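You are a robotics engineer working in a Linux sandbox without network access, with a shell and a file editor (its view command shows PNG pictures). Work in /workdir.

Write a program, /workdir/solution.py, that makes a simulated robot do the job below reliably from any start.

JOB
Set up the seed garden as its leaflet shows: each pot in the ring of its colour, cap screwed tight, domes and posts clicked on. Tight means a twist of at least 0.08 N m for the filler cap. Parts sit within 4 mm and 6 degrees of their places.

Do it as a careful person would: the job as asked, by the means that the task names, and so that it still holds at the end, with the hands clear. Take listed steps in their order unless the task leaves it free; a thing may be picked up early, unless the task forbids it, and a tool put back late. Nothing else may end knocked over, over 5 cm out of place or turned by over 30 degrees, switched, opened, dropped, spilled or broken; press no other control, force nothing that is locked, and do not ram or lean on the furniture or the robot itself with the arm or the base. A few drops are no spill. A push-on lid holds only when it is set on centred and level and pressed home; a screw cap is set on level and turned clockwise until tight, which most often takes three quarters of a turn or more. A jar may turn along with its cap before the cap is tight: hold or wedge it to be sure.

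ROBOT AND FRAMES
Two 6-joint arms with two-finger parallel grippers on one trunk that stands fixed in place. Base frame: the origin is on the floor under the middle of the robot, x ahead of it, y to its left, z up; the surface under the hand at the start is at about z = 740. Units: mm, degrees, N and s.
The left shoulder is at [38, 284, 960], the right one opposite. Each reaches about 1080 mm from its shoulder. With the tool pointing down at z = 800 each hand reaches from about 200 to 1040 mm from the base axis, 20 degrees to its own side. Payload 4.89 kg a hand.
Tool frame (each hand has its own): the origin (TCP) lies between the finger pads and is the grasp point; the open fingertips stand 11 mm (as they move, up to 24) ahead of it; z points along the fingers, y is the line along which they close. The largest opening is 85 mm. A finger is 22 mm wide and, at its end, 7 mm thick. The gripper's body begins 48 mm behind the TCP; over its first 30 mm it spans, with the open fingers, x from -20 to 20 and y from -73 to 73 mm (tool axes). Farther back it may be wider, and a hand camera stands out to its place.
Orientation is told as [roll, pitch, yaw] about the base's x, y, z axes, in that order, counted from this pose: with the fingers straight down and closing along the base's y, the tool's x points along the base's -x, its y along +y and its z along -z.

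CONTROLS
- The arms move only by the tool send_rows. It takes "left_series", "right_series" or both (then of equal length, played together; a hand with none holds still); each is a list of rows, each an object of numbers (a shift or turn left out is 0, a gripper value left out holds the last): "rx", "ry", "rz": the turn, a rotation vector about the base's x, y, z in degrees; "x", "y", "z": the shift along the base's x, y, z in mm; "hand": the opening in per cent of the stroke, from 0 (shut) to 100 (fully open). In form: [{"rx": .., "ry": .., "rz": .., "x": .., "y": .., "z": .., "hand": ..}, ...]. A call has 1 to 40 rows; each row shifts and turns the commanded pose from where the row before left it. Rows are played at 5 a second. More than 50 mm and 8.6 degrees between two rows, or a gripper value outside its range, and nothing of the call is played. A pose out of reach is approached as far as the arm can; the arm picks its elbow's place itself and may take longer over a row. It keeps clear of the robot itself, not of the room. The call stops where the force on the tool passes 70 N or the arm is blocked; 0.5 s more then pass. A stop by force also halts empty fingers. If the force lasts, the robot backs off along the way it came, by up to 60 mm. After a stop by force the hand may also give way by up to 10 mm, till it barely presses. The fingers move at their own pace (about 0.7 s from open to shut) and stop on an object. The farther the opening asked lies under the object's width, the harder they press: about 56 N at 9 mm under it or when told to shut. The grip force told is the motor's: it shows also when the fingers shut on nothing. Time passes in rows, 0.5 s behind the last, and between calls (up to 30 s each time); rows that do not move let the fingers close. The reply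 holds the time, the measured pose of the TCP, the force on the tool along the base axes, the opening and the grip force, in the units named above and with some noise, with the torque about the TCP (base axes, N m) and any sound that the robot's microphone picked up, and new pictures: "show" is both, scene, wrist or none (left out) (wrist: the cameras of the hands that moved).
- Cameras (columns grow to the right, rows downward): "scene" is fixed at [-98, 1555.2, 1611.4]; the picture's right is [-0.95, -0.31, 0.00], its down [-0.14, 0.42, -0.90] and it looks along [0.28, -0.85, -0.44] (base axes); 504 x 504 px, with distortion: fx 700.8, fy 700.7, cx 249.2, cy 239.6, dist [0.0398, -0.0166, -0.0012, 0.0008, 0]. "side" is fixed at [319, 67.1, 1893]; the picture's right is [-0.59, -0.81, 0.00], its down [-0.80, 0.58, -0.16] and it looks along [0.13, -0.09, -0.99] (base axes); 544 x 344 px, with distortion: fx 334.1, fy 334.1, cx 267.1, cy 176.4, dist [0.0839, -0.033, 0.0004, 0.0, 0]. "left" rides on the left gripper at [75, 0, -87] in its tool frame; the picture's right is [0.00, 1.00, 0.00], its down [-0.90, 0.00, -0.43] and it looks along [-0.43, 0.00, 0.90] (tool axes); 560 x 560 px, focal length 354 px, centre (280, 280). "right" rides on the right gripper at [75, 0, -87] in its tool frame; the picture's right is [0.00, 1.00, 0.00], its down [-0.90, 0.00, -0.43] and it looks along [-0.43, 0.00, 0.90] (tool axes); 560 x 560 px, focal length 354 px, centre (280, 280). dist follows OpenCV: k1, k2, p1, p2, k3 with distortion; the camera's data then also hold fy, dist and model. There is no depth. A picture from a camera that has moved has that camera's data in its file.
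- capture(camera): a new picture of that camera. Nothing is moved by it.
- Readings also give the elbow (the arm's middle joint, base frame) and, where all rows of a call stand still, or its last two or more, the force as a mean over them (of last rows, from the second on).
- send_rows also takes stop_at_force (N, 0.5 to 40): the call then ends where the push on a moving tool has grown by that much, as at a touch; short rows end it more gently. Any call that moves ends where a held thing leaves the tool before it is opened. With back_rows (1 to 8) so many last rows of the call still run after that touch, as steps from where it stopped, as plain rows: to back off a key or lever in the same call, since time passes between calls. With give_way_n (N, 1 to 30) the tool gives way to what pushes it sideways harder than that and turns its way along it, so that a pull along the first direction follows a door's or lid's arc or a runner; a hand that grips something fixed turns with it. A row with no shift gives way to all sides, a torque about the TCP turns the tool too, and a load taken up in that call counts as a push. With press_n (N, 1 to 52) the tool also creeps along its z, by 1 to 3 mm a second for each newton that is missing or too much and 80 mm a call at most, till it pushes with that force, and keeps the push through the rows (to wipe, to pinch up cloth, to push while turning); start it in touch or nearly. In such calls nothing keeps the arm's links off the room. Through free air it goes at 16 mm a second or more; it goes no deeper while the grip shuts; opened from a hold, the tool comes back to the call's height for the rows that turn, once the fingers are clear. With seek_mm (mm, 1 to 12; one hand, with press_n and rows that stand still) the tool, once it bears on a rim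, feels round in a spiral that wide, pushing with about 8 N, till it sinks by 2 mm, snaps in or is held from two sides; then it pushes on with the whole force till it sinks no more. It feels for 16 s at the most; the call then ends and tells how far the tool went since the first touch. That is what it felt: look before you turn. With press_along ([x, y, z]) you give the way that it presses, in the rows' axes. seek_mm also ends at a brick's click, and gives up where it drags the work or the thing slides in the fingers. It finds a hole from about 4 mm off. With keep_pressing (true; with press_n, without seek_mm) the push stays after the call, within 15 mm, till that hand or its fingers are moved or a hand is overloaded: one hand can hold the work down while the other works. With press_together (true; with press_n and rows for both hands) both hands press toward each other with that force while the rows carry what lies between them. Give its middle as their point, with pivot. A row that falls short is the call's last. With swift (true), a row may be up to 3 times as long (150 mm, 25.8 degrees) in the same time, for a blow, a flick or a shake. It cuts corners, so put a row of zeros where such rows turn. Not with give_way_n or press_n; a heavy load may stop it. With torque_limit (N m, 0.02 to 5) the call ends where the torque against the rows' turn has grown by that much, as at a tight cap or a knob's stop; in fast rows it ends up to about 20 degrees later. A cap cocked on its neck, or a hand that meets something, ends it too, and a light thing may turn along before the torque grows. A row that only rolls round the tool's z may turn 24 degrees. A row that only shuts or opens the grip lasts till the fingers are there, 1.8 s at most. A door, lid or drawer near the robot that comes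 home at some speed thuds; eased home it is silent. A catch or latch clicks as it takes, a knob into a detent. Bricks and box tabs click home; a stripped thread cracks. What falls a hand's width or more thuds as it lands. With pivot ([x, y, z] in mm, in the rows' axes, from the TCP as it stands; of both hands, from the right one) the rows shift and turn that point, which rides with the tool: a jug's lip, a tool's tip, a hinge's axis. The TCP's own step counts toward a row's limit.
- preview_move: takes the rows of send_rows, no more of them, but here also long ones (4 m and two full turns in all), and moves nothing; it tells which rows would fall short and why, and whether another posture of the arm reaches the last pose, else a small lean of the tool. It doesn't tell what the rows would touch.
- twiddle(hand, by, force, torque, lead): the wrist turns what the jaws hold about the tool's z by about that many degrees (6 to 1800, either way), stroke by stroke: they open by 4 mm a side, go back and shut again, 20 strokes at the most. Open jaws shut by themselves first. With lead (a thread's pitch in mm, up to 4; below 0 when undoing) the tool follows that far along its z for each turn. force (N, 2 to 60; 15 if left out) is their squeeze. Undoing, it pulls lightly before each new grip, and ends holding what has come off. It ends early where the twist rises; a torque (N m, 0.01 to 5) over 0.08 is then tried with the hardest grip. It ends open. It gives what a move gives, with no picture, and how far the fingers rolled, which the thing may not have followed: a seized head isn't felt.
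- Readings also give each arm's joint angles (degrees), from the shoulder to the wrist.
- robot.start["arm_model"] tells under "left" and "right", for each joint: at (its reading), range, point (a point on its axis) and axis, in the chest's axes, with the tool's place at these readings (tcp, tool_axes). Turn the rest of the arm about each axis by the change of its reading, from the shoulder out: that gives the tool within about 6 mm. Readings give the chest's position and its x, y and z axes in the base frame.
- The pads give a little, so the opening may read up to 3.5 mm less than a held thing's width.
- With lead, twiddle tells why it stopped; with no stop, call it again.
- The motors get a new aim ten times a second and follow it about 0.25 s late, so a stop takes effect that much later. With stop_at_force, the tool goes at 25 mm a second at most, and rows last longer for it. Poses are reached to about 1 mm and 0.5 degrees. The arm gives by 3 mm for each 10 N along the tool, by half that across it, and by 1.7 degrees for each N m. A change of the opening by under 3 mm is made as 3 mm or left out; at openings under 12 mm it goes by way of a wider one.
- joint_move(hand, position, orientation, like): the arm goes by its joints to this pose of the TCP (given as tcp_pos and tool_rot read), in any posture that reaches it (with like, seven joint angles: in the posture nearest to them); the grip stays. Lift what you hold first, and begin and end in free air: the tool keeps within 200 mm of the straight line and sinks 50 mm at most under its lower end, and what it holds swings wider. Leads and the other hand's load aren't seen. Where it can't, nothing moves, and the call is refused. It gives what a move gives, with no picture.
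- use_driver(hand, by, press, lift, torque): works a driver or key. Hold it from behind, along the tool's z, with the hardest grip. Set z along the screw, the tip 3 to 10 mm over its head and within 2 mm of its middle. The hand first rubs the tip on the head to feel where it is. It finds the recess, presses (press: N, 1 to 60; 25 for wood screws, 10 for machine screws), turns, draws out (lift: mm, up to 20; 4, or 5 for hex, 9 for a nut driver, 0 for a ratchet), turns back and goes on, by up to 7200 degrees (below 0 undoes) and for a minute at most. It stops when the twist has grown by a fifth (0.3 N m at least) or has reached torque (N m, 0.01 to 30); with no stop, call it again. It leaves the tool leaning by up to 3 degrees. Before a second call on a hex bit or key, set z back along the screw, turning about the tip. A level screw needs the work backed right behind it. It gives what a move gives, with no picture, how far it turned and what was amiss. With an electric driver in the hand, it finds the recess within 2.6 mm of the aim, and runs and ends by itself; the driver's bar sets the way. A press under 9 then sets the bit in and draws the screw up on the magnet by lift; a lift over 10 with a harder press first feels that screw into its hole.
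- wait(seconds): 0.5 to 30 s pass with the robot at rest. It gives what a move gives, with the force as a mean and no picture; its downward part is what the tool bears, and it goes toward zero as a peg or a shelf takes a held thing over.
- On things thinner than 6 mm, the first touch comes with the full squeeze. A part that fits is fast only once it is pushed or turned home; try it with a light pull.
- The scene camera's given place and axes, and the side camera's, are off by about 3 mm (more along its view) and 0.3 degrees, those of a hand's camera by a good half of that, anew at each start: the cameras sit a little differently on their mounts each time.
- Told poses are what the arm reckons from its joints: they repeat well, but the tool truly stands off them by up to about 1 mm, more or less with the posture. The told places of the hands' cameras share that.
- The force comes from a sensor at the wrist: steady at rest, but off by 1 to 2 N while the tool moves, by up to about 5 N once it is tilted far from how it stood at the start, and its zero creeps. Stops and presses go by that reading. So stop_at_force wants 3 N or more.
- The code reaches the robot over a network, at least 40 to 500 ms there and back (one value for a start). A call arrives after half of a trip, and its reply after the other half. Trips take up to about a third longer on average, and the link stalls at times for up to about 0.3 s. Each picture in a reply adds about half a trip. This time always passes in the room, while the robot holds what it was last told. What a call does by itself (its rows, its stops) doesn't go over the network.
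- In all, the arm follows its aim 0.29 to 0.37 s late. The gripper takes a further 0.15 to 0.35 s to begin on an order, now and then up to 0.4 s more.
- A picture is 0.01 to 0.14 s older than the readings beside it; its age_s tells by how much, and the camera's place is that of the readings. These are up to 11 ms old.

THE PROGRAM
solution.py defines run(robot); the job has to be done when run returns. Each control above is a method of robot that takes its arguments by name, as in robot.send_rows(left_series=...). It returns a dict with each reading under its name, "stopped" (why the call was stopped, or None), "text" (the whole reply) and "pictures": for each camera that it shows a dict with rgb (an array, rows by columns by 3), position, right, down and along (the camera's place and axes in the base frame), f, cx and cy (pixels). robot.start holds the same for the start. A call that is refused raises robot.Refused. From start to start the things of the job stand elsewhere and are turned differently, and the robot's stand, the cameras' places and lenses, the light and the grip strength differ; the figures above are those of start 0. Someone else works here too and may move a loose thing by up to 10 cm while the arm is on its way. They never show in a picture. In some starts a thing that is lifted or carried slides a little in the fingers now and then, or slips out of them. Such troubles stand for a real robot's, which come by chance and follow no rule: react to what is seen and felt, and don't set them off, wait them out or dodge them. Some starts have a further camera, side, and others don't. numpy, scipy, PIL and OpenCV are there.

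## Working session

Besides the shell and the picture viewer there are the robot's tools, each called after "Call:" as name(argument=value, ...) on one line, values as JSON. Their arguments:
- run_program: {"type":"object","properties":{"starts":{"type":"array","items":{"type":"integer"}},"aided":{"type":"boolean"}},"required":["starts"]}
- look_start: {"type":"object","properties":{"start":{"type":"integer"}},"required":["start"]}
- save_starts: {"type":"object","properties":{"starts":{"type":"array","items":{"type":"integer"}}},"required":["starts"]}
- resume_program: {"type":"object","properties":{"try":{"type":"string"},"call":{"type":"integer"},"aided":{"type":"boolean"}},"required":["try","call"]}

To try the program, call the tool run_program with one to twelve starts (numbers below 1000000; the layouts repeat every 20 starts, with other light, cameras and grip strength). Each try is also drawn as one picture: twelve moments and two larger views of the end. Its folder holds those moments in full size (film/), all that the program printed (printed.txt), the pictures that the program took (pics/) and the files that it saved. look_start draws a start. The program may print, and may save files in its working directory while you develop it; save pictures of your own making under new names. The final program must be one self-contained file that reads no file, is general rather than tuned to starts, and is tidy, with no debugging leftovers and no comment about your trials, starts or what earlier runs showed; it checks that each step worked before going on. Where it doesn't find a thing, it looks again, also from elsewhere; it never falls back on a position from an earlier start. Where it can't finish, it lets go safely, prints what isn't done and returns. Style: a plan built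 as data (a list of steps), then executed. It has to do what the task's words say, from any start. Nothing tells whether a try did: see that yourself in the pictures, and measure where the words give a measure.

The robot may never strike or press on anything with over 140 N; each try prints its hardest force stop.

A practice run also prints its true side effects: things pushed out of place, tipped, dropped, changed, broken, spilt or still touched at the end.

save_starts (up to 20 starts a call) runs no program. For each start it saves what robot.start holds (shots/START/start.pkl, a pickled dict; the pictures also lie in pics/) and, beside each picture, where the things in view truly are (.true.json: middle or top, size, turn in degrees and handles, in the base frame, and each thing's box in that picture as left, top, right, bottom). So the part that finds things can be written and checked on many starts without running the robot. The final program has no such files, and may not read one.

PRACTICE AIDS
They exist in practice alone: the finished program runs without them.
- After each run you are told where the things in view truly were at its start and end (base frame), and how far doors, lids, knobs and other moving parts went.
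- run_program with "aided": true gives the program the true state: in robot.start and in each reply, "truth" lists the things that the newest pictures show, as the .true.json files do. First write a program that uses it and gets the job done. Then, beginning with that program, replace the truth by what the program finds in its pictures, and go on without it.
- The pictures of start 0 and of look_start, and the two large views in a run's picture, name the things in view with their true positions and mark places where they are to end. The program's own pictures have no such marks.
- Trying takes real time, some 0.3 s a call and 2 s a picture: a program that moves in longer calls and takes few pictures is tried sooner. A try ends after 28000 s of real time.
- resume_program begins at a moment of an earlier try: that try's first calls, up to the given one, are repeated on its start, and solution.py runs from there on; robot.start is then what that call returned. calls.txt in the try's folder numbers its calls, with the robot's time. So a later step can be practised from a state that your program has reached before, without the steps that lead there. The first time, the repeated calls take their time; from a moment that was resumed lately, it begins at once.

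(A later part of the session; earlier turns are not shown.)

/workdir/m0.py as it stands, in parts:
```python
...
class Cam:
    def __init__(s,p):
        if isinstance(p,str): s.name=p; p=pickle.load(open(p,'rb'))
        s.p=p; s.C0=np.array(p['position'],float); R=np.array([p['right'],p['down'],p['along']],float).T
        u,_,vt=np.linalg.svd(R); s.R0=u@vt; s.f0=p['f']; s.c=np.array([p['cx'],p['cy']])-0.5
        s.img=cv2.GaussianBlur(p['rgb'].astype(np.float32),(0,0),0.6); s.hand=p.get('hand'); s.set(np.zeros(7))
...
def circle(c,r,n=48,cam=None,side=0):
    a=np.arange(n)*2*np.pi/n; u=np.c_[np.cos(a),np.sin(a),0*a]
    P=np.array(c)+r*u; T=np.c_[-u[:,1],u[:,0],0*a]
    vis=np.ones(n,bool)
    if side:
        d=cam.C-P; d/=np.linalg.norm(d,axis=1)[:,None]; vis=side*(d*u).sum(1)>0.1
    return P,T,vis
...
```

```bash
cd /workdir; mkdir -p src; cat > src/p1_vision.py <<'E'
"""Sets up the seed garden as its leaflet shows.

Each part is found with a hand's camera by fitting its drawn shape to the edges in the
picture.  It is measured again in the fingers just over its place, set in by feel, and
checked in a new picture before the next step of PLAN begins.
Lengths are in mm, angles in degrees; a pose is a 4 x 4 matrix.
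"""
from dataclasses import dataclass, field
from functools import cached_property

import cv2
import numpy as np
from scipy.spatial.transform import Rotation


# ---------------------------------------------------------------------------- poses

def shift(x=0.0, y=0.0, z=0.0):
    pose = np.eye(4)
    pose[:3, 3] = x, y, z
    return pose


def turn(x=0.0, y=0.0, z=0.0):
    """The turn by a rotation vector."""
    pose = np.eye(4)
    pose[:3, :3] = Rotation.from_rotvec([x, y, z], degrees=True).as_matrix()
    return pose


def inverse(pose):
    return np.linalg.inv(pose)


def carry(pose, points):
    return np.asarray(points, float) @ pose[:3, :3].T + pose[:3, 3]


def origin(pose):
    return pose[:3, 3].copy()


def moved_to(pose, point):
    return shift(*(point - origin(pose))) @ pose


def heading(pose):
    return float(np.degrees(np.arctan2(pose[1, 0], pose[0, 0])))


def lean(pose):
    return float(np.degrees(np.arccos(np.clip(pose[2, 2], -1, 1))))


def turn_between(first, second):
    """The rotation vector, in base axes, that takes the first pose's axes to the second's."""
    return Rotation.from_matrix(second[:3, :3] @ first[:3, :3].T).as_rotvec(degrees=True)


def length(vector):
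    return float(np.linalg.norm(vector))


def unit(vectors):
    return vectors / np.maximum(np.linalg.norm(vectors, axis=-1, keepdims=True), 1e-9)


# ---------------------------------------------------------------------------- shapes
# An edge yields sample points with their tangents and the way out of the surface that it
# bounds.  Its cue tells that surface from its surroundings: a colour, "light", "dark" or "any".

@dataclass
class Rim:
    """A level circle; half is +1 for the arc that faces the eye, -1 for the far one."""
    z: float
    radius: float
    cue: str
    half: int = 0
    centre: tuple = (0, 0)

    def sample(self, eye):
        angle = np.linspace(0, 2 * np.pi, int(np.clip(2.2 * self.radius, 12, 40)), endpoint=False)
        out = np.c_[np.cos(angle), np.sin(angle), 0 * angle]
        points = np.array([*self.centre, self.z]) + self.radius * out
        facing = np.sum(unit(eye - points) * out, axis=1)
        keep = facing * self.half >= (0.08 if self.half > 0 else 0)
        if eye[2] < self.z:
            out = 0.2 * out + [0, 0, -1 if self.half > 0 and self.z < 5 else 1]
        return points[keep], np.cross([0, 0, 1], out)[keep], out[keep]


@dataclass
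class Flank:
    """The two outlines of a cone from radius r0 at z0 to radius r1 at z1."""
    z0: float
    r0: float
    z1: float
    r1: float
    cue: str
    centre: tuple = (0, 0)

    def sample(self, eye):
        to_eye = eye[:2] - self.centre
        slope = (self.r1 - self.r0) / (self.z1 - self.z0)
        cosine = (self.r0 + slope * (eye[2] - self.z0)) / max(length(to_eye), 1e-6)
        if abs(cosine) > 0.9:
            return np.zeros((3, 0, 3))
        z = np.linspace(self.z0, self.z1, int(np.clip((self.z1 - self.z0) / 3, 3, 24)))
        angle = np.arctan2(to_eye[1], to_eye[0]) + np.repeat([1, -1], len(z)) * np.arccos(cosine)
        out = np.c_[np.cos(angle), np.sin(angle), 0 * angle]
        z = np.tile(z, 2)[:, None]
        points = np.array([*self.centre, 0]) + (self.r0 + slope * (z - self.z0)) * out + z * [0, 0, 1]
        return points, slope * out + [0, 0, 1], out


@dataclass
class Frame:
    """The straight sides of a level rectangle, without its round corners."""
    z: float
    half_x: float
    half_y: float
    corner: float
    cue: str
    centre: tuple = (0, 0)

    def sample(self, eye):
        points, outs = [], []
        for out in np.array([[1, 0, 0], [-1, 0, 0], [0, 1, 0], [0, -1, 0]]):
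            reach, span = (self.half_x, self.half_y) if out[0] else (self.half_y, self.half_x)
            along = np.linspace(-1, 1, int(np.clip(span / 4, 5, 26)))[:, None] * (span - self.corner)
            points.append(np.array([*self.centre, self.z]) + reach * out + along * np.cross([0, 0, 1], out))
            outs.append(np.tile(out, (len(along), 1)))
        outs = np.concatenate(outs).astype(float)
        return np.concatenate(points), np.cross([0, 0, 1], outs), outs


@dataclass
class Cone:
    z0: float
    r0: float
    z1: float
    r1: float
    centre: tuple = (0, 0)

    def gap(self, points):
        """How far the points lie outside; below zero inside."""
        z = points[..., 2]
        radius = np.interp(z, [self.z0, self.z1], [self.r0, self.r1])
        aside = np.linalg.norm(points[..., :2] - self.centre, axis=-1) - radius
        return np.maximum(aside, np.maximum(self.z0 - z, z - self.z1))


@dataclass
class Box:
    x: tuple
    y: tuple
    z: tuple

    def gap(self, points):
        low, high = np.sort([self.x, self.y, self.z]).T
        return np.max(np.maximum(low - points, points - high), axis=-1)


@dataclass
class Shape:
    """Edges to look for and solids that hide or hinder, with the origin under the middle."""
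    name: str
    height: float
    radius: float
    edges: list
    solids: list
    round: bool = True

    def outline(self, eye):
        parts = [edge.sample(eye) for edge in self.edges]
        cues = np.repeat([edge.cue for edge in self.edges], [len(part[0]) for part in parts])
        return (*(np.concatenate([part[i] for part in parts]) for i in range(3)), cues)


RING_COLOURS = ("green", "purple", "yellow", "orange")
RINGS = dict(zip(RING_COLOURS, [(-99, -20), (-33, -20), (33, -20), (99, -20)]))
SLEEVE, NECK, HANDLE = (-66, 34), (66, 34), (0, 34)
PEGS = [(157, -20), (-157, -20)]

TANK = Shape("tank", 75, 175, [
    Frame(74.5, 139.6, 59.7, 16, "light"), Frame(74.5, 136.6, 56.7, 14, "dark"),
    Frame(74.5, 139.6, 59.7, 16, "sage"), Frame(2, 140, 60, 16, "sage"),
    Rim(33.3, 17.3, "light", 0, SLEEVE), Rim(33.3, 13.9, "dark", 0, SLEEVE),
    *[Frame(29, 14.5, 14.7, 4, "light", (np.sign(x) * 156, y)) for x, y in PEGS],
    *[Frame(29, 14.5, 14.7, 4, "sage", (np.sign(x) * 156, y)) for x, y in PEGS]],
    [*[Box((-140, 140), (side * 57, side * 60), (0, 75)) for side in (1, -1)],
     *[Box((side * 137, side * 140), (-60, 60), (0, 75)) for side in (1, -1)],
     *[Box((side * 140, side * 171), (-35, -5), (0, 29)) for side in (1, -1)],
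     *[Cone(29, 4, 43, 4, peg) for peg in PEGS], Cone(0, 17.3, 23, 17.3, SLEEVE)], round=False)

DECK = Shape("deck", 10.5, 155, [
    *[Rim(10.5, 25.4, colour, 0, ring) for colour, ring in RINGS.items()],
    Frame(10.4, 143.1, 63.1, 18, "light"), Rim(10.5, 7.4, "dark", 0, SLEEVE), Rim(21.5, 10.2, "dark", 0, NECK)],
    [Box((-143, 143), (-63, 63), (7.5, 10.5)), Box((-136, 136), (-56, 56), (0, 7.5)),
     Box((-28, 28), (27, 41), (10.5, 31)), Cone(10.5, 14, 21.5, 14, NECK)], round=False)

BAR = Shape("lamp bar", 14, 172, [
    Frame(14, 120.1, 10, 2, "sage"), Frame(13.9, 171.1, 20, 10, "light"),
    *[Rim(14, 4.8, "dark", 0, (x, 0)) for x, _ in PEGS]],
    [Box((-171, 171), (-20, 20), (0, 14))], round=False)

FLOAT = Shape("float", 79, 13, [
    Rim(77.3, 5, "red", -1), Flank(69, 5, 76, 5, "red"), Rim(68, 5, "red", 1), Flank(24, 5, 65, 5, "any"),
    Rim(18.5, 13.1, "light"), Flank(3, 13.1, 16, 13.1, "any"), Rim(1, 13.1, "any", 1)],
    [Cone(0, 13, 18.5, 13), Cone(18.5, 5, 79, 5)])

CAP = Shape("cap", 15.5, 17, [
    Rim(14.8, 16.9, "sage", -1), Rim(14.8, 16.9, "light", 1), Rim(0, 16.8, "any", 1)],
    [Cone(0, 17, 15, 17)])

POTS = {colour: Shape(colour + " pot", 59.5, 21, [
    Rim(59, 13.4, "dark"), Rim(59, 17, "light", 1), Rim(53.5, 21, colour, -1), Rim(53.5, 21, "light", 1),
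    Flank(44, 21, 52, 21, colour), Flank(3, 13.2, 40, 16.5, colour), Rim(0, 13, colour, 1)],
    [Cone(0, 13, 43, 16.8), Cone(43, 21, 53.5, 21), Cone(53.5, 17, 59, 17)]) for colour in RING_COLOURS}

SPONGE = Shape("sponge", 65.5, 12.5, [
    Rim(65.2, 12.4, "brown", -1), Rim(65.2, 12.4, "light", 1), Rim(65.4, 2.8, "dark"),
    Flank(3, 9.4, 63, 12.4, "brown"), Rim(0, 9.3, "brown", 1)],
    [Cone(0, 9.3, 65.2, 12.4)])

DOME = Shape("dome", 31, 20.5, [
    Rim(26, 20, "blue", -1), Flank(2, 20.6, 24, 20.5, "blue"), Rim(0.5, 20.7, "blue", 1)],
    [Cone(0, 20.5, 26, 20.3), Cone(26, 20, 30, 8)])

POST = Shape("post", 156, 7.5, [
    Rim(154.4, 3.9, "dark", -1), Flank(142, 3.9, 153, 3.9, "dark"), Rim(140, 3.9, "dark", 1),
    Rim(140, 7.2, "light"), Flank(12, 7.45, 137, 7.45, "any"), Rim(0, 7.45, "any", 1)],
    [Cone(0, 7.5, 140, 7.5), Cone(140, 3.9, 155, 3.9)])


def fingertips(opening):
    """How far the fingertips stand ahead of the TCP."""
    return 24.0 - 13.0 * (max(opening - 10, 0) / 75) ** 2


def gripper(opening):
    """The hand's solids in the tool frame."""
    tip, half = fingertips(opening), opening / 2
    solids = [Box((-30, 30), (-40, 40), (-80, -48)), Cone(-200, 46, -80, 40)]
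    for side in (1, -1):
        solids += [Box((-11, 11), (side * half, side * (half + 7)), (tip - 38, tip)),
                   Box((-8, 8), (side * half, side * (half + 13)), (tip - 38, tip - 6)),
                   Box((-18, 18), (side * (half + 1), side * (half + 20)), (-60, tip - 38)),
                   Box((-14, 14), (side * half, side * (half / 2 + 52)), (-80, tip - 38))]
    return solids


@dataclass(eq=False)
class Thing:
    shape: Shape
    pose: np.ndarray
    score: float = 0.0

    def gap(self, points):
        local = carry(inverse(self.pose), points)
        return np.min([solid.gap(local) for solid in self.shape.solids], axis=0)


# ---------------------------------------------------------------------------- pictures
# Colour: hue, hue tolerance, least saturation, most saturation, least value, most value.
COLOURS = {
    "sage": (143, 24, 0.08, 0.42, 0.12, 2), "red": (1, 9, 0.42, 2, 0.2, 2),
    "green": (121, 14, 0.24, 2, 0.05, 2), "purple": (264, 16, 0.22, 2, 0.05, 2),
    "yellow": (46, 9, 0.36, 2, 0.12, 2), "orange": (19, 11, 0.45, 2, 0.12, 2),
    "brown": (24, 7, 0.3, 0.7, 0.05, 0.62), "blue": (203, 13, 0.11, 0.5, 0.3, 2)}


def white_of(rgb):
    """The camera's colour cast, from the picture's light and nearly grey parts."""
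    pixels = rgb[::4, ::4].reshape(-1, 3).astype(float)
    top = pixels.max(axis=1)
    pixels = pixels[(top < 245) & (top > 90) & (np.ptp(pixels, axis=1) < 0.22 * top)]
    if len(pixels) < 200:
        return np.ones(3)
    pixels = pixels[pixels.sum(axis=1) >= np.median(pixels.sum(axis=1))]
    return np.median(pixels / pixels.mean(axis=1, keepdims=True), axis=0)


def read(image, pixels):
    """The image's values at the pixels, interpolated."""
    flat = np.clip(np.nan_to_num(pixels.reshape(-1, 2)), 0, np.array(image.shape[1::-1]) - 1.001)
    column, row = flat.astype(int).T
    right, down = (flat % 1).T.reshape(2, -1, *[1] * (image.ndim - 2))
    values = ((image[row, column] * (1 - right) + image[row, column + 1] * right) * (1 - down)
              + (image[row + 1, column] * (1 - right) + image[row + 1, column + 1] * right) * down)
    return values.reshape(pixels.shape[:-1] + image.shape[2:])


@dataclass(eq=False)
class Lens:
    """What is learnt about one hand's camera: its colour cast and how it sits on its mount."""
    white: np.ndarray
    mount: np.ndarray = field(default_factory=lambda: np.eye(4))


class View:
    """A picture of a hand's camera, with the hand's pose and opening at that time."""

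    def __init__(self, picture, lens, tool, opening):
        self.lens, self.tool, self.opening = lens, tool, opening
        self.told = shift(*picture["position"])
        axes = np.array([picture["right"], picture["down"], picture["along"]], float).T
        self.told[:3, :3] = Rotation.from_matrix(axes).as_matrix()
        self.focal, self.middle = picture["f"], np.array([picture["cx"], picture["cy"]]) - 0.5
        self.rgb = cv2.GaussianBlur((picture["rgb"] / lens.white / 255).astype(np.float32), (0, 0), 0.7)
        self.maps = {}

    @property
    def pose(self):
        return self.told @ self.lens.mount

    def project(self, points):
        local = carry(inverse(self.pose), points)
        return self.focal * local[..., :2] / np.maximum(local[..., 2:], 1.0) + self.middle

    def project_edges(self, points, tangents, outs):
        """The pixels of edge points, and the edges' outward normals in the picture."""
        pixels = self.project(points)
        normals = unit(self.project(points + 0.05 * tangents) - pixels)[..., ::-1] * [1, -1]
        outward = np.sum(normals * (self.project(points + 0.05 * outs) - pixels), axis=-1, keepdims=True)
        return pixels, np.where(outward < 0, -normals, normals)

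    @cached_property
    def free(self):
        """One where the picture shows the room, zero on its border and round the gripper."""
        mask = np.zeros(self.rgb.shape[:2], np.uint8)
        mask[2:-2, 2:-2] = 1
        for box in gripper(self.opening):
            if isinstance(box, Box):
                corners = [(x, y, z) for x in box.x for y in box.y for z in box.z]
                hull = cv2.convexHull(self.project(carry(self.tool, corners)).astype(np.int32))
                cv2.fillConvexPoly(mask, hull, 0)
        return cv2.erode(mask, np.ones((9, 9), np.uint8)).astype(np.float32)

    def map(self, cue, blur=0.0):
        """How much each pixel is of a colour, or for the other cues its brightness."""
        cue = cue if cue in COLOURS else "light"
        if (cue, blur) not in self.maps:
            if blur:
                image = cv2.GaussianBlur(self.map(cue), (0, 0), blur)
            elif cue == "light":
                image = self.rgb.mean(axis=2)
            else:
                hue, saturation, value = cv2.split(cv2.cvtColor(self.rgb, cv2.COLOR_RGB2HSV))
                middle, tolerance, s_low, s_high, v_low, v_high = COLOURS[cue]
                margins = [(tolerance - np.abs((hue - middle + 180) % 360 - 180)) / 4,
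                           (saturation - s_low) / (0.3 * s_low), (s_high - saturation) / 0.1,
                           (value - v_low) / 0.06, (v_high - value) / 0.1]
                image = np.clip(0.5 + np.min(margins, axis=0), 0, 1).astype(np.float32)
            self.maps[cue, blur] = image
        return self.maps[cue, blur]

    def agreement(self, pixels, normals, cues, reach, blur=0.0):
        """How well the two sides of each edge point bear out its cue, from -1 to 1.

        The edge points run along the first axis."""
        result = np.zeros(pixels.shape[:-1])
        for cue in set(cues):
            chosen = cues == cue
            inside, outside = (read(self.map(cue, blur), pixels[chosen] + side * reach * normals[chosen])
                               for side in (-1, 1))
            step = inside - outside
            if cue not in COLOURS:
                step = step / (0.02 + 0.08 * (inside + outside))
                step = {"light": step, "dark": -step, "any": np.abs(step)}[cue]
            result[chosen] = np.clip(step, -1, 1)
        return result

    def find_edges(self, pixels, normals, cues, reach):
        """For each edge point the offset along its normal to the likeliest edge, and that edge's quality."""
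        offsets = np.arange(-reach - 1, reach + 1.01, 0.5)
        line = pixels[:, None] + offsets[:, None] * normals[:, None]
        sideways = normals[:, None, ::-1] * [1, -1]
        profile = sum(read(self.rgb, line + step * sideways) for step in (-1, 0, 1)) / 3
        slope = np.linalg.norm(profile[:, 2:] - profile[:, :-2], axis=2)
        before, here, after = slope[:, :-2], slope[:, 1:-1], slope[:, 2:]
        offsets, line = offsets[2:-2], line[:, 2:-2]
        quality = np.clip(2 * self.agreement(line, np.broadcast_to(normals[:, None], line.shape), cues, 2.0), 0, 1)
        quality *= np.clip(here / 0.02 - 0.5, 0, 1) * ((here >= before) & (here > after))
        best = np.argmax(quality * np.sqrt(here) * np.exp(-(offsets / reach) ** 2), axis=1)
        pick = np.arange(len(best)), best
        fine = 0.25 * (before - after)[pick] / np.minimum((before - 2 * here + after)[pick], -1e-6)
        return offsets[best] + np.clip(fine, -0.25, 0.25), quality[pick]


# ---------------------------------------------------------------------------- finding and measuring

def visible_outline(shape, pose, view, others):
    """The edge points, in the base frame, that neither the thing itself nor anything else hides."""
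    eye = origin(view.pose)
    points, tangents, outs, cues = shape.outline(carry(inverse(pose), eye))
    points, tangents, outs = carry(pose, points), tangents @ pose[:3, :3].T, outs @ pose[:3, :3].T
    rays = points[:, None] + np.arange(2.5, 190, 2.5)[:, None] * unit(eye - points)[:, None]
    seen = read(view.free, view.project(points)) > 0.99
    seen &= Thing(shape, pose).gap(rays).min(axis=1) > -0.6
    for other in others:
        if length((origin(other.pose) - origin(pose))[:2]) < shape.radius + other.shape.radius + 160:
            seen[seen] &= other.gap(rays[seen]).min(axis=1, initial=1) > -0.3
    return points[seen], tangents[seen], outs[seen], cues[seen]


def rate(shape, pose, views, others=()):
    """The share of the visible outline that the pictures bear out; little outline earns little."""
    found = count = 0
    for view in views:
        points, tangents, outs, cues = visible_outline(shape, pose, view, others)
        if len(points):
            offsets, quality = view.find_edges(*view.project_edges(points, tangents, outs), cues, 2.5)
            found += np.sum(quality * np.exp(-(offsets / 1.3) ** 4))
            count += len(points)
    return float(found / max(count, 20 if shape.round else 70))


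def fit(shape, pose, views, slack, others=(), frame=None, reaches=(6, 4, 3, 2, 2), mount_slack=None):
    """Moves a shape from its guessed pose onto the edges in the pictures.

    slack: how far it may shift and turn along and about the axes of frame (by default the base's
    axes at the shape's origin).  With mount_slack the camera's mount is fitted along with it."""
    frame = shift(*origin(pose)) if frame is None else frame
    scale = np.r_[slack, mount_slack if mount_slack else np.zeros(6)].astype(float)
    guess, lens, mount, change = pose, views[0].lens, views[0].lens.mount, np.zeros(12)
    for reach in reaches:
        rows, misses, weights = [], [], []
        for view in views:
            points, tangents, outs, cues = visible_outline(shape, pose, view, others)
            if not len(points):
                continue
            pixels, normals = view.project_edges(points, tangents, outs)
            offsets, quality = view.find_edges(pixels, normals, cues, reach)
            local = carry(inverse(view.pose), points)
            push = np.c_[normals, -np.sum(normals * local[:, :2], axis=1) / local[:, 2]] * view.focal / local[:, 2:]
            in_frame = push @ view.pose[:3, :3].T @ frame[:3, :3]
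            arm = carry(inverse(frame), points)
            rows.append(scale * np.c_[in_frame, np.radians(np.cross(arm, in_frame)),
                                      -push, -np.radians(np.cross(local, push))])
            misses.append(offsets)
            weights.append(quality)
        if not rows:
            break
        rows, misses, weights = (np.concatenate(part) for part in (rows, misses, weights))
        step = np.zeros(12)
        for tolerance in np.geomspace(reach, max(reach / 5, 0.45), 6):
            weight = weights / (1 + ((misses - rows @ step) / tolerance) ** 2) ** 1.5
            step = np.linalg.solve(rows.T @ (weight[:, None] * rows) + np.eye(12), rows.T @ (weight * misses) - change)
        change += step
        amount = change * scale
        pose = frame @ shift(*amount[:3]) @ turn(*amount[3:6]) @ inverse(frame) @ guess
        if mount_slack:
            lens.mount = mount @ shift(*amount[6:9]) @ turn(*amount[9:])
    return Thing(shape, pose, rate(shape, pose, views, others))


def rough_scores(shape, pose, shifts, view, step):
    """How well the picture suits the shape at pose plus each of the shifts, to within step."""
    eye = origin(view.pose)
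    points, tangents, outs, cues = shape.outline(carry(inverse(pose), eye))
    if not shape.round:
        points, tangents, outs, cues = points[::3], tangents[::3], outs[::3], cues[::3]
    axes, points = pose[:3, :3].T, carry(pose, points)
    _, normals = view.project_edges(points, tangents @ axes, outs @ axes)
    pixels = view.project(points[:, None] + shifts)
    reach = max(1.5, round(0.7 * step * view.focal / length(eye - origin(pose))))
    agreement = view.agreement(pixels, np.broadcast_to(normals[:, None], pixels.shape), cues, reach, reach / 2)
    weights = np.where(cues == "any", 0.6, 1.0)
    return weights @ (np.maximum(agreement, -0.3) * read(view.free, pixels)) / weights.sum()


def square(half, step):
    ticks = np.arange(-half, half + 1e-6, step)
    return np.stack([*np.meshgrid(ticks, ticks), np.zeros((len(ticks),) * 2)], axis=-1).reshape(-1, 3)


LEVEL_SLACK = (8, 8, 0.7, 0, 0, 4)


def search(shape, view, centre, half, others=(), attitude=np.eye(4), turns=(0,), most=6):
    """Things of this shape with their origin at centre's height and within half of it, the best first.

    They are looked for in the attitude turned about the vertical by each of turns."""
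    step, tile = (2.5, 20) if shape.round else (9, 72)
    tile = min(tile, step * np.ceil(half / step))
    tiles = int(np.ceil((half - tile) / (2 * tile)))
    shifts, seeds = square(tile, step), []
    colours = [edge.cue for edge in shape.edges if edge.cue in COLOURS]
    for place in centre + square(2 * tile * tiles, 2 * tile):
        around = view.project(place + square(tile + shape.radius, step) + [0, 0, 0.9 * shape.height * attitude[2, 2]])
        showing = read(view.free, around) * (read(view.map(colours[0], 2), around) if colours else 1)
        if showing.max() > 0.3:
            for angle in turns:
                pose = shift(*place) @ turn(z=angle) @ attitude
                scores = rough_scores(shape, pose, shifts, view, step)
                seeds.append((scores.max(), shift(*shifts[scores.argmax()]) @ pose))
    tried, found = [], []
    for _, pose in sorted(seeds, key=lambda seed: -seed[0]):
        if len(tried) < most and all(length(origin(pose) - origin(other)) > 12
                                     or length(turn_between(pose, other)) > 20 for other in tried):
            tried.append(pose)
            if len(turns) > 1:
                shifts = square(step, step / 3)
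                options = [moved_to(turn(z=angle) @ pose, origin(pose)) for angle in np.linspace(-4, 4, 9)]
                scores = np.array([rough_scores(shape, option, shifts, view, 3) for option in options])
                best = np.unravel_index(scores.argmax(), scores.shape)
                pose = shift(*shifts[best[1]]) @ options[best[0]]
            found.append(fit(shape, pose, [view], LEVEL_SLACK, others, reaches=(4, 3, 2, 2)))
    return sorted(found, key=lambda thing: -thing.score)
E
cat > dev.py <<'E'
import pickle,glob,sys,time,os
os.environ['OMP_NUM_THREADS']='1';os.environ['OPENBLAS_NUM_THREADS']='1'
exec(open('/workdir/src/p1_vision.py').read())
DOWN=np.diag([-1.,1,-1,1])
def toolpose(p,r):
    T=shift(*p); T[:3,:3]=Rotation.from_euler('xyz',r,degrees=True).as_matrix(); return T@DOWN
def load(f,lens=None):
    p=pickle.load(open(f,'rb'))
    if lens is None:
        lens=Lens(p['white'] if 'white' in p else white_of(p['rgb']))
        if 'mount' in p: lens.mount=p['mount']
    v=View(p,lens,p['tool'] if 'tool' in p else toolpose(p['tcp'],p['rot']),p.get('w',85.3)); v.p=p; return v
def overlay(v,things,others=(),size=560,crop=None,pad=25,label=''):
    pts=[];cols=[]
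    for t in things:
        P,T,O,cu=visible_outline(t.shape,t.pose,v,[o for o in others if o is not t])
        if len(P)==0: continue
        px,n=v.project_edges(P,T,O); off,q=v.find_edges(px,n,cu,2.5); pts.append(px); cols.append(q*np.exp(-(off/1.3)**4))
    pts=np.concatenate(pts) if pts else np.zeros((0,2)); cols=np.concatenate(cols) if cols else []
    m=np.array([279.5,279.5]);k=size/560
    if crop and len(pts): m=(pts.min(0)+pts.max(0))/2; k=size/((pts.max(0)-pts.min(0)).max()+2*pad)
    M=np.array([[-k,0,size/2+k*m[0]],[0,-k,size/2+k*m[1]]]); src=v.p['rgb'][:,:,::-1].copy()
    e=cv2.morphologyEx(v.free,cv2.MORPH_GRADIENT,np.ones((2,2)))>0; src[e]=(255,255,0)
    im=cv2.warpAffine(src,M,(size,size),flags=cv2.INTER_CUBIC)
    for q,c in zip(pts@M[:,:2].T+M[:,2],cols): cv2.circle(im,tuple(np.round(q*16).astype(int)),16,(0,255,0) if c>0.5 else (255,0,255),-1,cv2.LINE_AA,4)
    cv2.putText(im,label,(4,16),0,0.5,(0,255,255),1,cv2.LINE_AA)
    return im
def sheet(ims,out,nc=3):
    ims=list(ims)
    while len(ims)%nc: ims.append(np.zeros_like(ims[0]))
    cv2.imwrite(out,np.vstack([np.hstack(ims[i:i+nc]) for i in range(0,len(ims),nc)]))
def fmt(t): return f'({t.pose[0,3]:.1f},{t.pose[1,3]:.1f},{t.pose[2,3]:.1f},{heading(t.pose):.1f}) {t.score:.2f}'
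E
cat > t1.py <<'E'
from dev import *
for d in sorted(glob.glob('runs/006_*')):
    v=load(d+'/high.pkl'); tr={t['name']:t['centre'] for t in v.p['truth']}; print('==',d,tr['garden tank'])
    def S(shape,v,c,half,n=2,**k):
        t0=time.time(); f=search(shape,v,np.array(c,float),half,**k); print(f'  {shape.name:10s} {time.time()-t0:.1f}s',[round(t.score,2) for t in f],*[fmt(t) for t in f[:n]]); return f
    A=np.arange(0,360,5)
    tank=S(TANK,v,[560,100,750],300,turns=A,n=1)[0]; c=origin(tank.pose)
    lz=load(d+'/lz.pkl',v.lens); po=load(d+'/posts.pkl',v.lens); mid=load(d+'/mid.pkl',v.lens)
    deck=S(DECK,lz,c+[-50,300,0],200,turns=A,n=1)[0]
    S(BAR,mid,c+[-100,0,0],200,turns=A[:36],n=1)
    for sh in(FLOAT,CAP): S(sh,lz,c+[-50,250,0],220,n=1)
    S(POST,lz,c+[-50,250,0],220); S(POST,po,c+[-50,250,0],220)
    rz=load(d+'/rz.pkl')
    for sh in POTS.values(): S(sh,rz,c+[-50,-250,0],220,n=0)
    S(SPONGE,rz,c+[-50,-250,0],220,n=0,most=9);S(DOME,rz,c+[-50,-250,0],220,n=0,most=9)
E
python3 t1.py
python3 - <<'E'
from dev import *
sheet([overlay(load(f'runs/004_start0/{n}.pkl'),[],size=420) for n in('g100','g48','g18','s0')],'v/a.png',4)
E
```

```text
== runs/006_start21 [485.0, 52.0, 787.0]
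  tank       17.2s [0.88, 0.88, 0.66, 0.48, 0.45, 0.23] (485.9,53.3,750.5,-91.8) 0.88
  deck       3.9s [0.98, 0.98, 0.55, 0.29, 0.19, 0.1] (436.2,399.4,751.1,-1.9) 0.98
  lamp bar   1.2s [1.0, 0.59, 0.59, 0.57, 0.55, 0.53] (336.2,57.7,750.7,88.1) 1.00
  float      0.1s [0.9, 0.33, 0.26] (547.7,278.8,750.5,-0.0) 0.90
  cap        0.2s [0.74, 0.41, 0.39, 0.37, 0.34, 0.23] (327.5,285.9,750.5,0.0) 0.74
  post       0.5s [0.84, 0.78, 0.45, 0.39, 0.38, 0.37] (397.5,283.4,750.5,-0.0) 0.84 (472.8,281.0,750.5,0.0) 0.78
  post       0.5s [0.78, 0.56, 0.33, 0.32, 0.31, 0.26] (471.8,280.0,750.6,-0.0) 0.78 (396.7,282.5,750.5,-0.0) 0.56
  green pot  0.2s [0.65, 0.27, 0.2, 0.15, 0.13, 0.11]
  purple pot 0.2s [0.84, 0.54, 0.24, 0.12, 0.09, 0.04]
  yellow pot 0.2s [0.88, 0.57, 0.27, 0.17, 0.15, 0.15]
  orange pot 0.2s [0.88, 0.57, 0.55, 0.28, 0.27, 0.26]
  sponge     0.2s [0.93, 0.84, 0.8, 0.79, 0.25, 0.24, 0.22, 0.2, 0.18]
  dome       0.3s [0.99, 0.91, 0.9, 0.9, 0.17, 0.12, 0.11, 0.1, 0.02]
== runs/006_start22 [486.0, 29.0, 787.0]
  tank       15.9s [0.86, 0.65, 0.14, 0.13, 0.1, 0.1] (487.4,27.0,751.6,-90.5) 0.86
  deck       4.0s [1.0, 0.29, 0.21, 0.2, 0.18, 0.11] (430.2,372.5,752.2,-0.5) 1.00
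  lamp bar   1.2s [1.0, 0.68, 0.55, 0.52, 0.52, 0.25] (337.6,28.3,751.9,89.5) 1.00
  float      0.1s [0.91, 0.45] (544.3,254.6,751.6,-0.0) 0.91
  cap        0.2s [0.76, 0.44, 0.39, 0.34, 0.32, 0.21] (324.1,256.6,751.5,0.0) 0.76
  post       0.6s [0.91, 0.87, 0.47, 0.44, 0.39, 0.28] (394.4,255.4,751.5,0.0) 0.91 (469.5,254.8,751.6,-0.0) 0.87
  post       0.5s [0.72, 0.51, 0.4, 0.32, 0.29, 0.28] (467.0,256.7,751.6,0.0) 0.72 (392.0,257.3,751.6,0.0) 0.51
  green pot  0.2s [0.77, 0.53, 0.31, 0.21, 0.12, 0.09]
  purple pot 0.2s [0.79, 0.23, 0.15, 0.13, 0.12, 0.12]
  yellow pot 0.2s [0.81, 0.57, 0.31, 0.18, 0.17, 0.07]
  orange pot 0.2s [0.89, 0.57, 0.51, 0.31, 0.27, 0.25]
  sponge     0.2s [0.94, 0.87, 0.8, 0.73, 0.25, 0.23, 0.21, 0.16, 0.14]
  dome       0.3s [0.98, 0.97, 0.86, 0.86, 0.13, 0.08, 0.03, 0.01, 0.01]
== runs/006_start23 [520.0, 144.0, 787.0]
  tank       17.4s [0.87, 0.87, 0.67, 0.47, 0.44, 0.06] (519.1,142.7,751.7,-87.4) 0.87
  deck       3.0s [0.98, 0.29, 0.21, 0.21, 0.2, 0.1] (444.3,485.0,752.3,2.6) 0.98
  lamp bar   1.2s [1.0, 0.62, 0.54, 0.52, 0.22, 0.04] (369.6,135.9,752.0,92.6) 1.00
  float      0.1s [0.89] (564.8,373.5,751.8,-0.0) 0.89
  cap        0.2s [0.74, 0.47, 0.43, 0.34, 0.31, 0.24] (344.7,363.5,751.7,0.0) 0.74
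  post       0.6s [0.86, 0.84, 0.46, 0.41, 0.36, 0.28] (414.5,366.6,751.7,-0.0) 0.86 (489.6,369.9,751.8,-0.0) 0.84
  post       0.5s [0.75, 0.6, 0.39, 0.3, 0.28, 0.24] (492.2,371.9,751.6,0.0) 0.75 (417.3,368.7,751.7,0.0) 0.60
  green pot  0.2s [0.63, 0.3, 0.2, 0.18, 0.14, 0.12]
  purple pot 0.2s [0.86, 0.2, 0.14, 0.12, 0.11, 0.09]
  yellow pot 0.2s [0.87, 0.56, 0.21, 0.17, 0.13, 0.12]
  orange pot 0.2s [0.92, 0.58, 0.23, 0.22, 0.21, 0.2]
  sponge     0.2s [0.91, 0.87, 0.84, 0.83, 0.36, 0.26, 0.26, 0.17, 0.1]
  dome       0.3s [0.79, 0.68, 0.63, 0.57, 0.1, 0.06, 0.06, 0.04, 0.01]
== runs/006_start24 [514.0, 44.0, 787.0]
  tank       17.1s [0.88, 0.67, 0.54, 0.47, 0.32, 0.27] (515.9,42.4,751.4,-89.5) 0.88
  deck       3.5s [1.0, 0.99, 0.29, 0.21, 0.16, 0.11] (452.8,387.1,751.3,0.4) 1.00
  lamp bar   1.2s [1.0, 0.61, 0.53, 0.52, 0.48, 0.48] (365.9,40.8,751.2,90.4) 1.00
  float      0.1s [0.93] (568.8,270.9,751.4,0.0) 0.93
  cap        0.2s [0.75, 0.52, 0.46, 0.4, 0.37, 0.25] (348.6,269.5,751.3,-0.0) 0.75
  post       0.6s [0.87, 0.87, 0.47, 0.46, 0.38, 0.33] (418.6,270.0,751.3,-0.0) 0.87 (493.7,270.5,751.4,-0.0) 0.87
  post       0.5s [0.86, 0.64, 0.43, 0.41, 0.4, 0.29] (491.5,270.8,751.4,0.0) 0.86 (416.3,270.4,751.5,-0.0) 0.64
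  green pot  0.2s [0.69, 0.53, 0.3, 0.23, 0.14, 0.12]
  purple pot 0.2s [0.85, 0.24, 0.15, 0.14, 0.11, 0.09]
  yellow pot 0.2s [0.81, 0.57, 0.3, 0.18, 0.18, 0.17]
  orange pot 0.2s [0.92, 0.56, 0.24, 0.21, 0.2, 0.14]
  sponge     0.2s [0.93, 0.8, 0.8, 0.76, 0.25, 0.21, 0.2, 0.13, 0.13]
  dome       0.3s [0.83, 0.82, 0.79, 0.76, 0.64, 0.16, 0.08, 0.03, 0.0]
== runs/006_start32 [726.0, 69.0, 787.0]
  tank       13.9s [0.63, 0.44, 0.28, 0.27, 0.15, 0.11] (725.6,70.1,749.3,-91.8) 0.63
  deck       4.1s [1.0, 0.92, 0.29, 0.23, 0.21, 0.21] (676.4,417.3,748.9,-1.9) 1.00
  lamp bar   1.2s [1.0, 0.58, 0.54, 0.52, 0.52, 0.12] (576.2,75.8,748.7,88.1) 1.00
  float      0.1s [0.92, 0.27, 0.23] (787.3,296.6,749.3,0.0) 0.92
  cap        0.2s [0.77, 0.46, 0.44, 0.44, 0.34, 0.21] (567.7,304.1,749.2,-0.0) 0.77
  post       0.5s [0.89, 0.83, 0.44, 0.42, 0.41, 0.4] (637.7,301.6,749.2,-0.0) 0.89 (712.5,299.2,749.3,0.0) 0.83
  post       0.5s [0.78, 0.7, 0.49, 0.4, 0.33, 0.25] (712.6,297.6,749.3,-0.0) 0.78 (637.8,300.0,749.3,0.0) 0.70
  green pot  0.1s [0.82, 0.54, 0.26, 0.08]
  purple pot 0.2s [0.83, 0.25, 0.21, 0.15, 0.14, 0.11]
  yellow pot 0.2s [0.87, 0.56, 0.26, 0.18, 0.16, 0.13]
  orange pot 0.2s [0.89, 0.56, 0.55, 0.28, 0.26, 0.26]
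  sponge     0.2s [0.93, 0.87, 0.85, 0.81, 0.24, 0.24, 0.23, 0.19, 0.01]
  dome       0.4s [0.96, 0.95, 0.93, 0.92, 0.14, 0.11, 0.1, 0.07, 0.06]
== runs/006_start34 [533.0, 28.0, 787.0]
  tank       16.1s [0.87, 0.87, 0.87, 0.65, 0.18, 0.13] (531.4,28.5,751.5,-89.5) 0.87
  deck       2.6s [1.0, 0.99, 0.29, 0.21, 0.19, 0.11] (467.9,372.9,752.1,0.5) 1.00
  lamp bar   1.1s [1.0, 0.61, 0.56, 0.53, 0.53, 0.18] (381.5,27.3,751.7,90.5) 1.00
  float      0.1s [0.9] (584.3,256.9,751.6,-0.0) 0.90
  cap        0.2s [0.76, 0.53, 0.47, 0.33, 0.31, 0.24] (364.1,254.9,751.5,-0.0) 0.76
  post       0.5s [0.91, 0.89, 0.4, 0.4, 0.38, 0.34] (509.4,256.1,751.6,0.0) 0.91 (434.2,255.4,751.5,0.0) 0.89
  post       0.4s [0.75, 0.64, 0.49, 0.41, 0.39, 0.26] (512.6,256.8,751.5,-0.0) 0.75 (437.7,256.1,751.4,0.0) 0.64
  green pot  0.2s [0.74, 0.28, 0.23, 0.17, 0.16, 0.16]
  purple pot 0.1s [0.85, 0.18, 0.15, 0.14, 0.13, 0.11]
  yellow pot 0.2s [0.88, 0.55, 0.28, 0.19, 0.18, 0.15]
  orange pot 0.2s [0.85, 0.26, 0.25, 0.2, 0.17, 0.16]
  sponge     0.2s [0.93, 0.9, 0.85, 0.8, 0.32, 0.27, 0.2, 0.18, 0.14]
  dome       0.3s [1.0, 1.0, 0.99, 0.98, 0.22, 0.21, 0.18, 0.11, 0.1]
```

View /workdir/v/a.png

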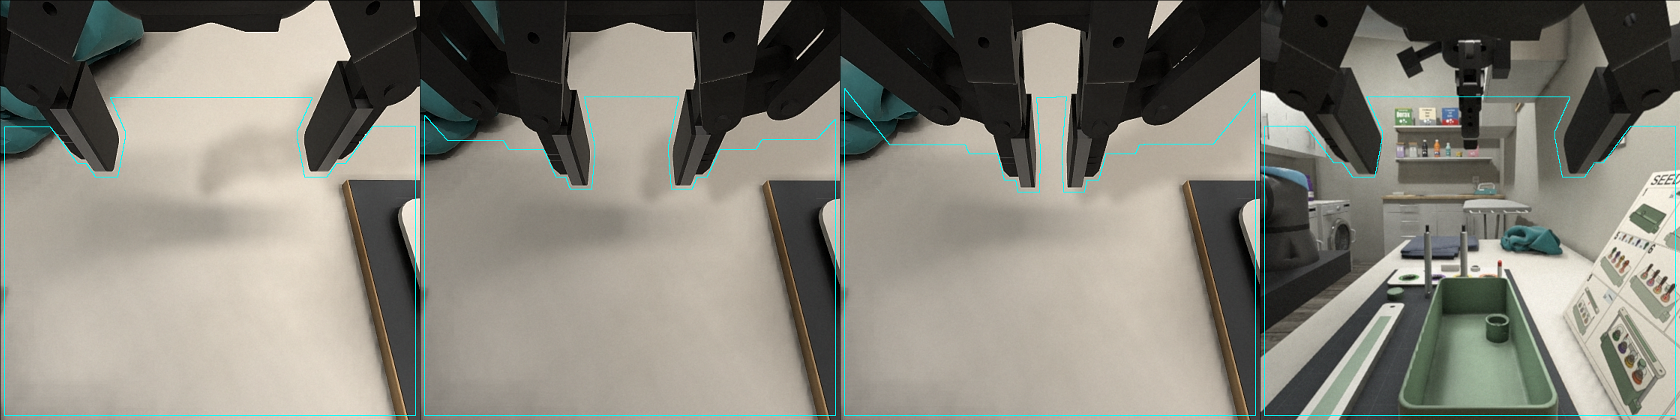

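```bash
cd /workdir && ls -la . src && wc -l src/*.py
```

```text
.:
total 88
drwxr-xr-x  8 agent agent 4096 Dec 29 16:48 .
drwxr-xr-x 22 root  root  4096 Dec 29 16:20 ..
-rw-r--r--  1 agent agent 2634 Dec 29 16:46 cs.py
-rw-r--r--  1 agent agent 1957 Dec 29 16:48 dev.py
-rw-r--r--  1 agent agent  715 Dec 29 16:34 grid.py
-rw-r--r--  1 agent agent 5415 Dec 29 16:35 m0.py
-rw-r--r--  1 agent agent 1333 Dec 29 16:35 m1.py
-rw-r--r--  1 agent agent 1193 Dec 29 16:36 m2.py
-rw-r--r--  1 agent agent 3079 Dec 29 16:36 m3.py
-rw-r--r--  1 agent agent 2310 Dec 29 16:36 m4.py
drwxr-xr-x  2 agent agent 4096 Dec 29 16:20 pics
drwxr-xr-x 12 agent agent 4096 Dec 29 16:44 runs
drwxr-xr-x 22 agent agent 4096 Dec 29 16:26 shots
-rw-r--r--  1 agent agent 2039 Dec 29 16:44 solution.py
drwxr-xr-x  2 agent agent 4096 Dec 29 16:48 src
drwxr-xr-x  3 agent agent 4096 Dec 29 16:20 start0
-rw-r--r--  1 agent agent  979 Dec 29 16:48 t1.py
-rw-r--r--  1 agent agent  641 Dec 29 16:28 tools_list.py
-rw-r--r--  1 agent agent  405 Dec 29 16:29 up.py
drwxr-xr-x  2 agent agent 4096 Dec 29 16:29 v

src:
total 32
drwxr-xr-x 2 agent agent  4096 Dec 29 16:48 .
drwxr-xr-x 8 agent agent  4096 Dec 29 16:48 ..
-rw-r--r-- 1 agent agent 23173 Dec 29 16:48 p1_vision.py
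510 src/p1_vision.py
```

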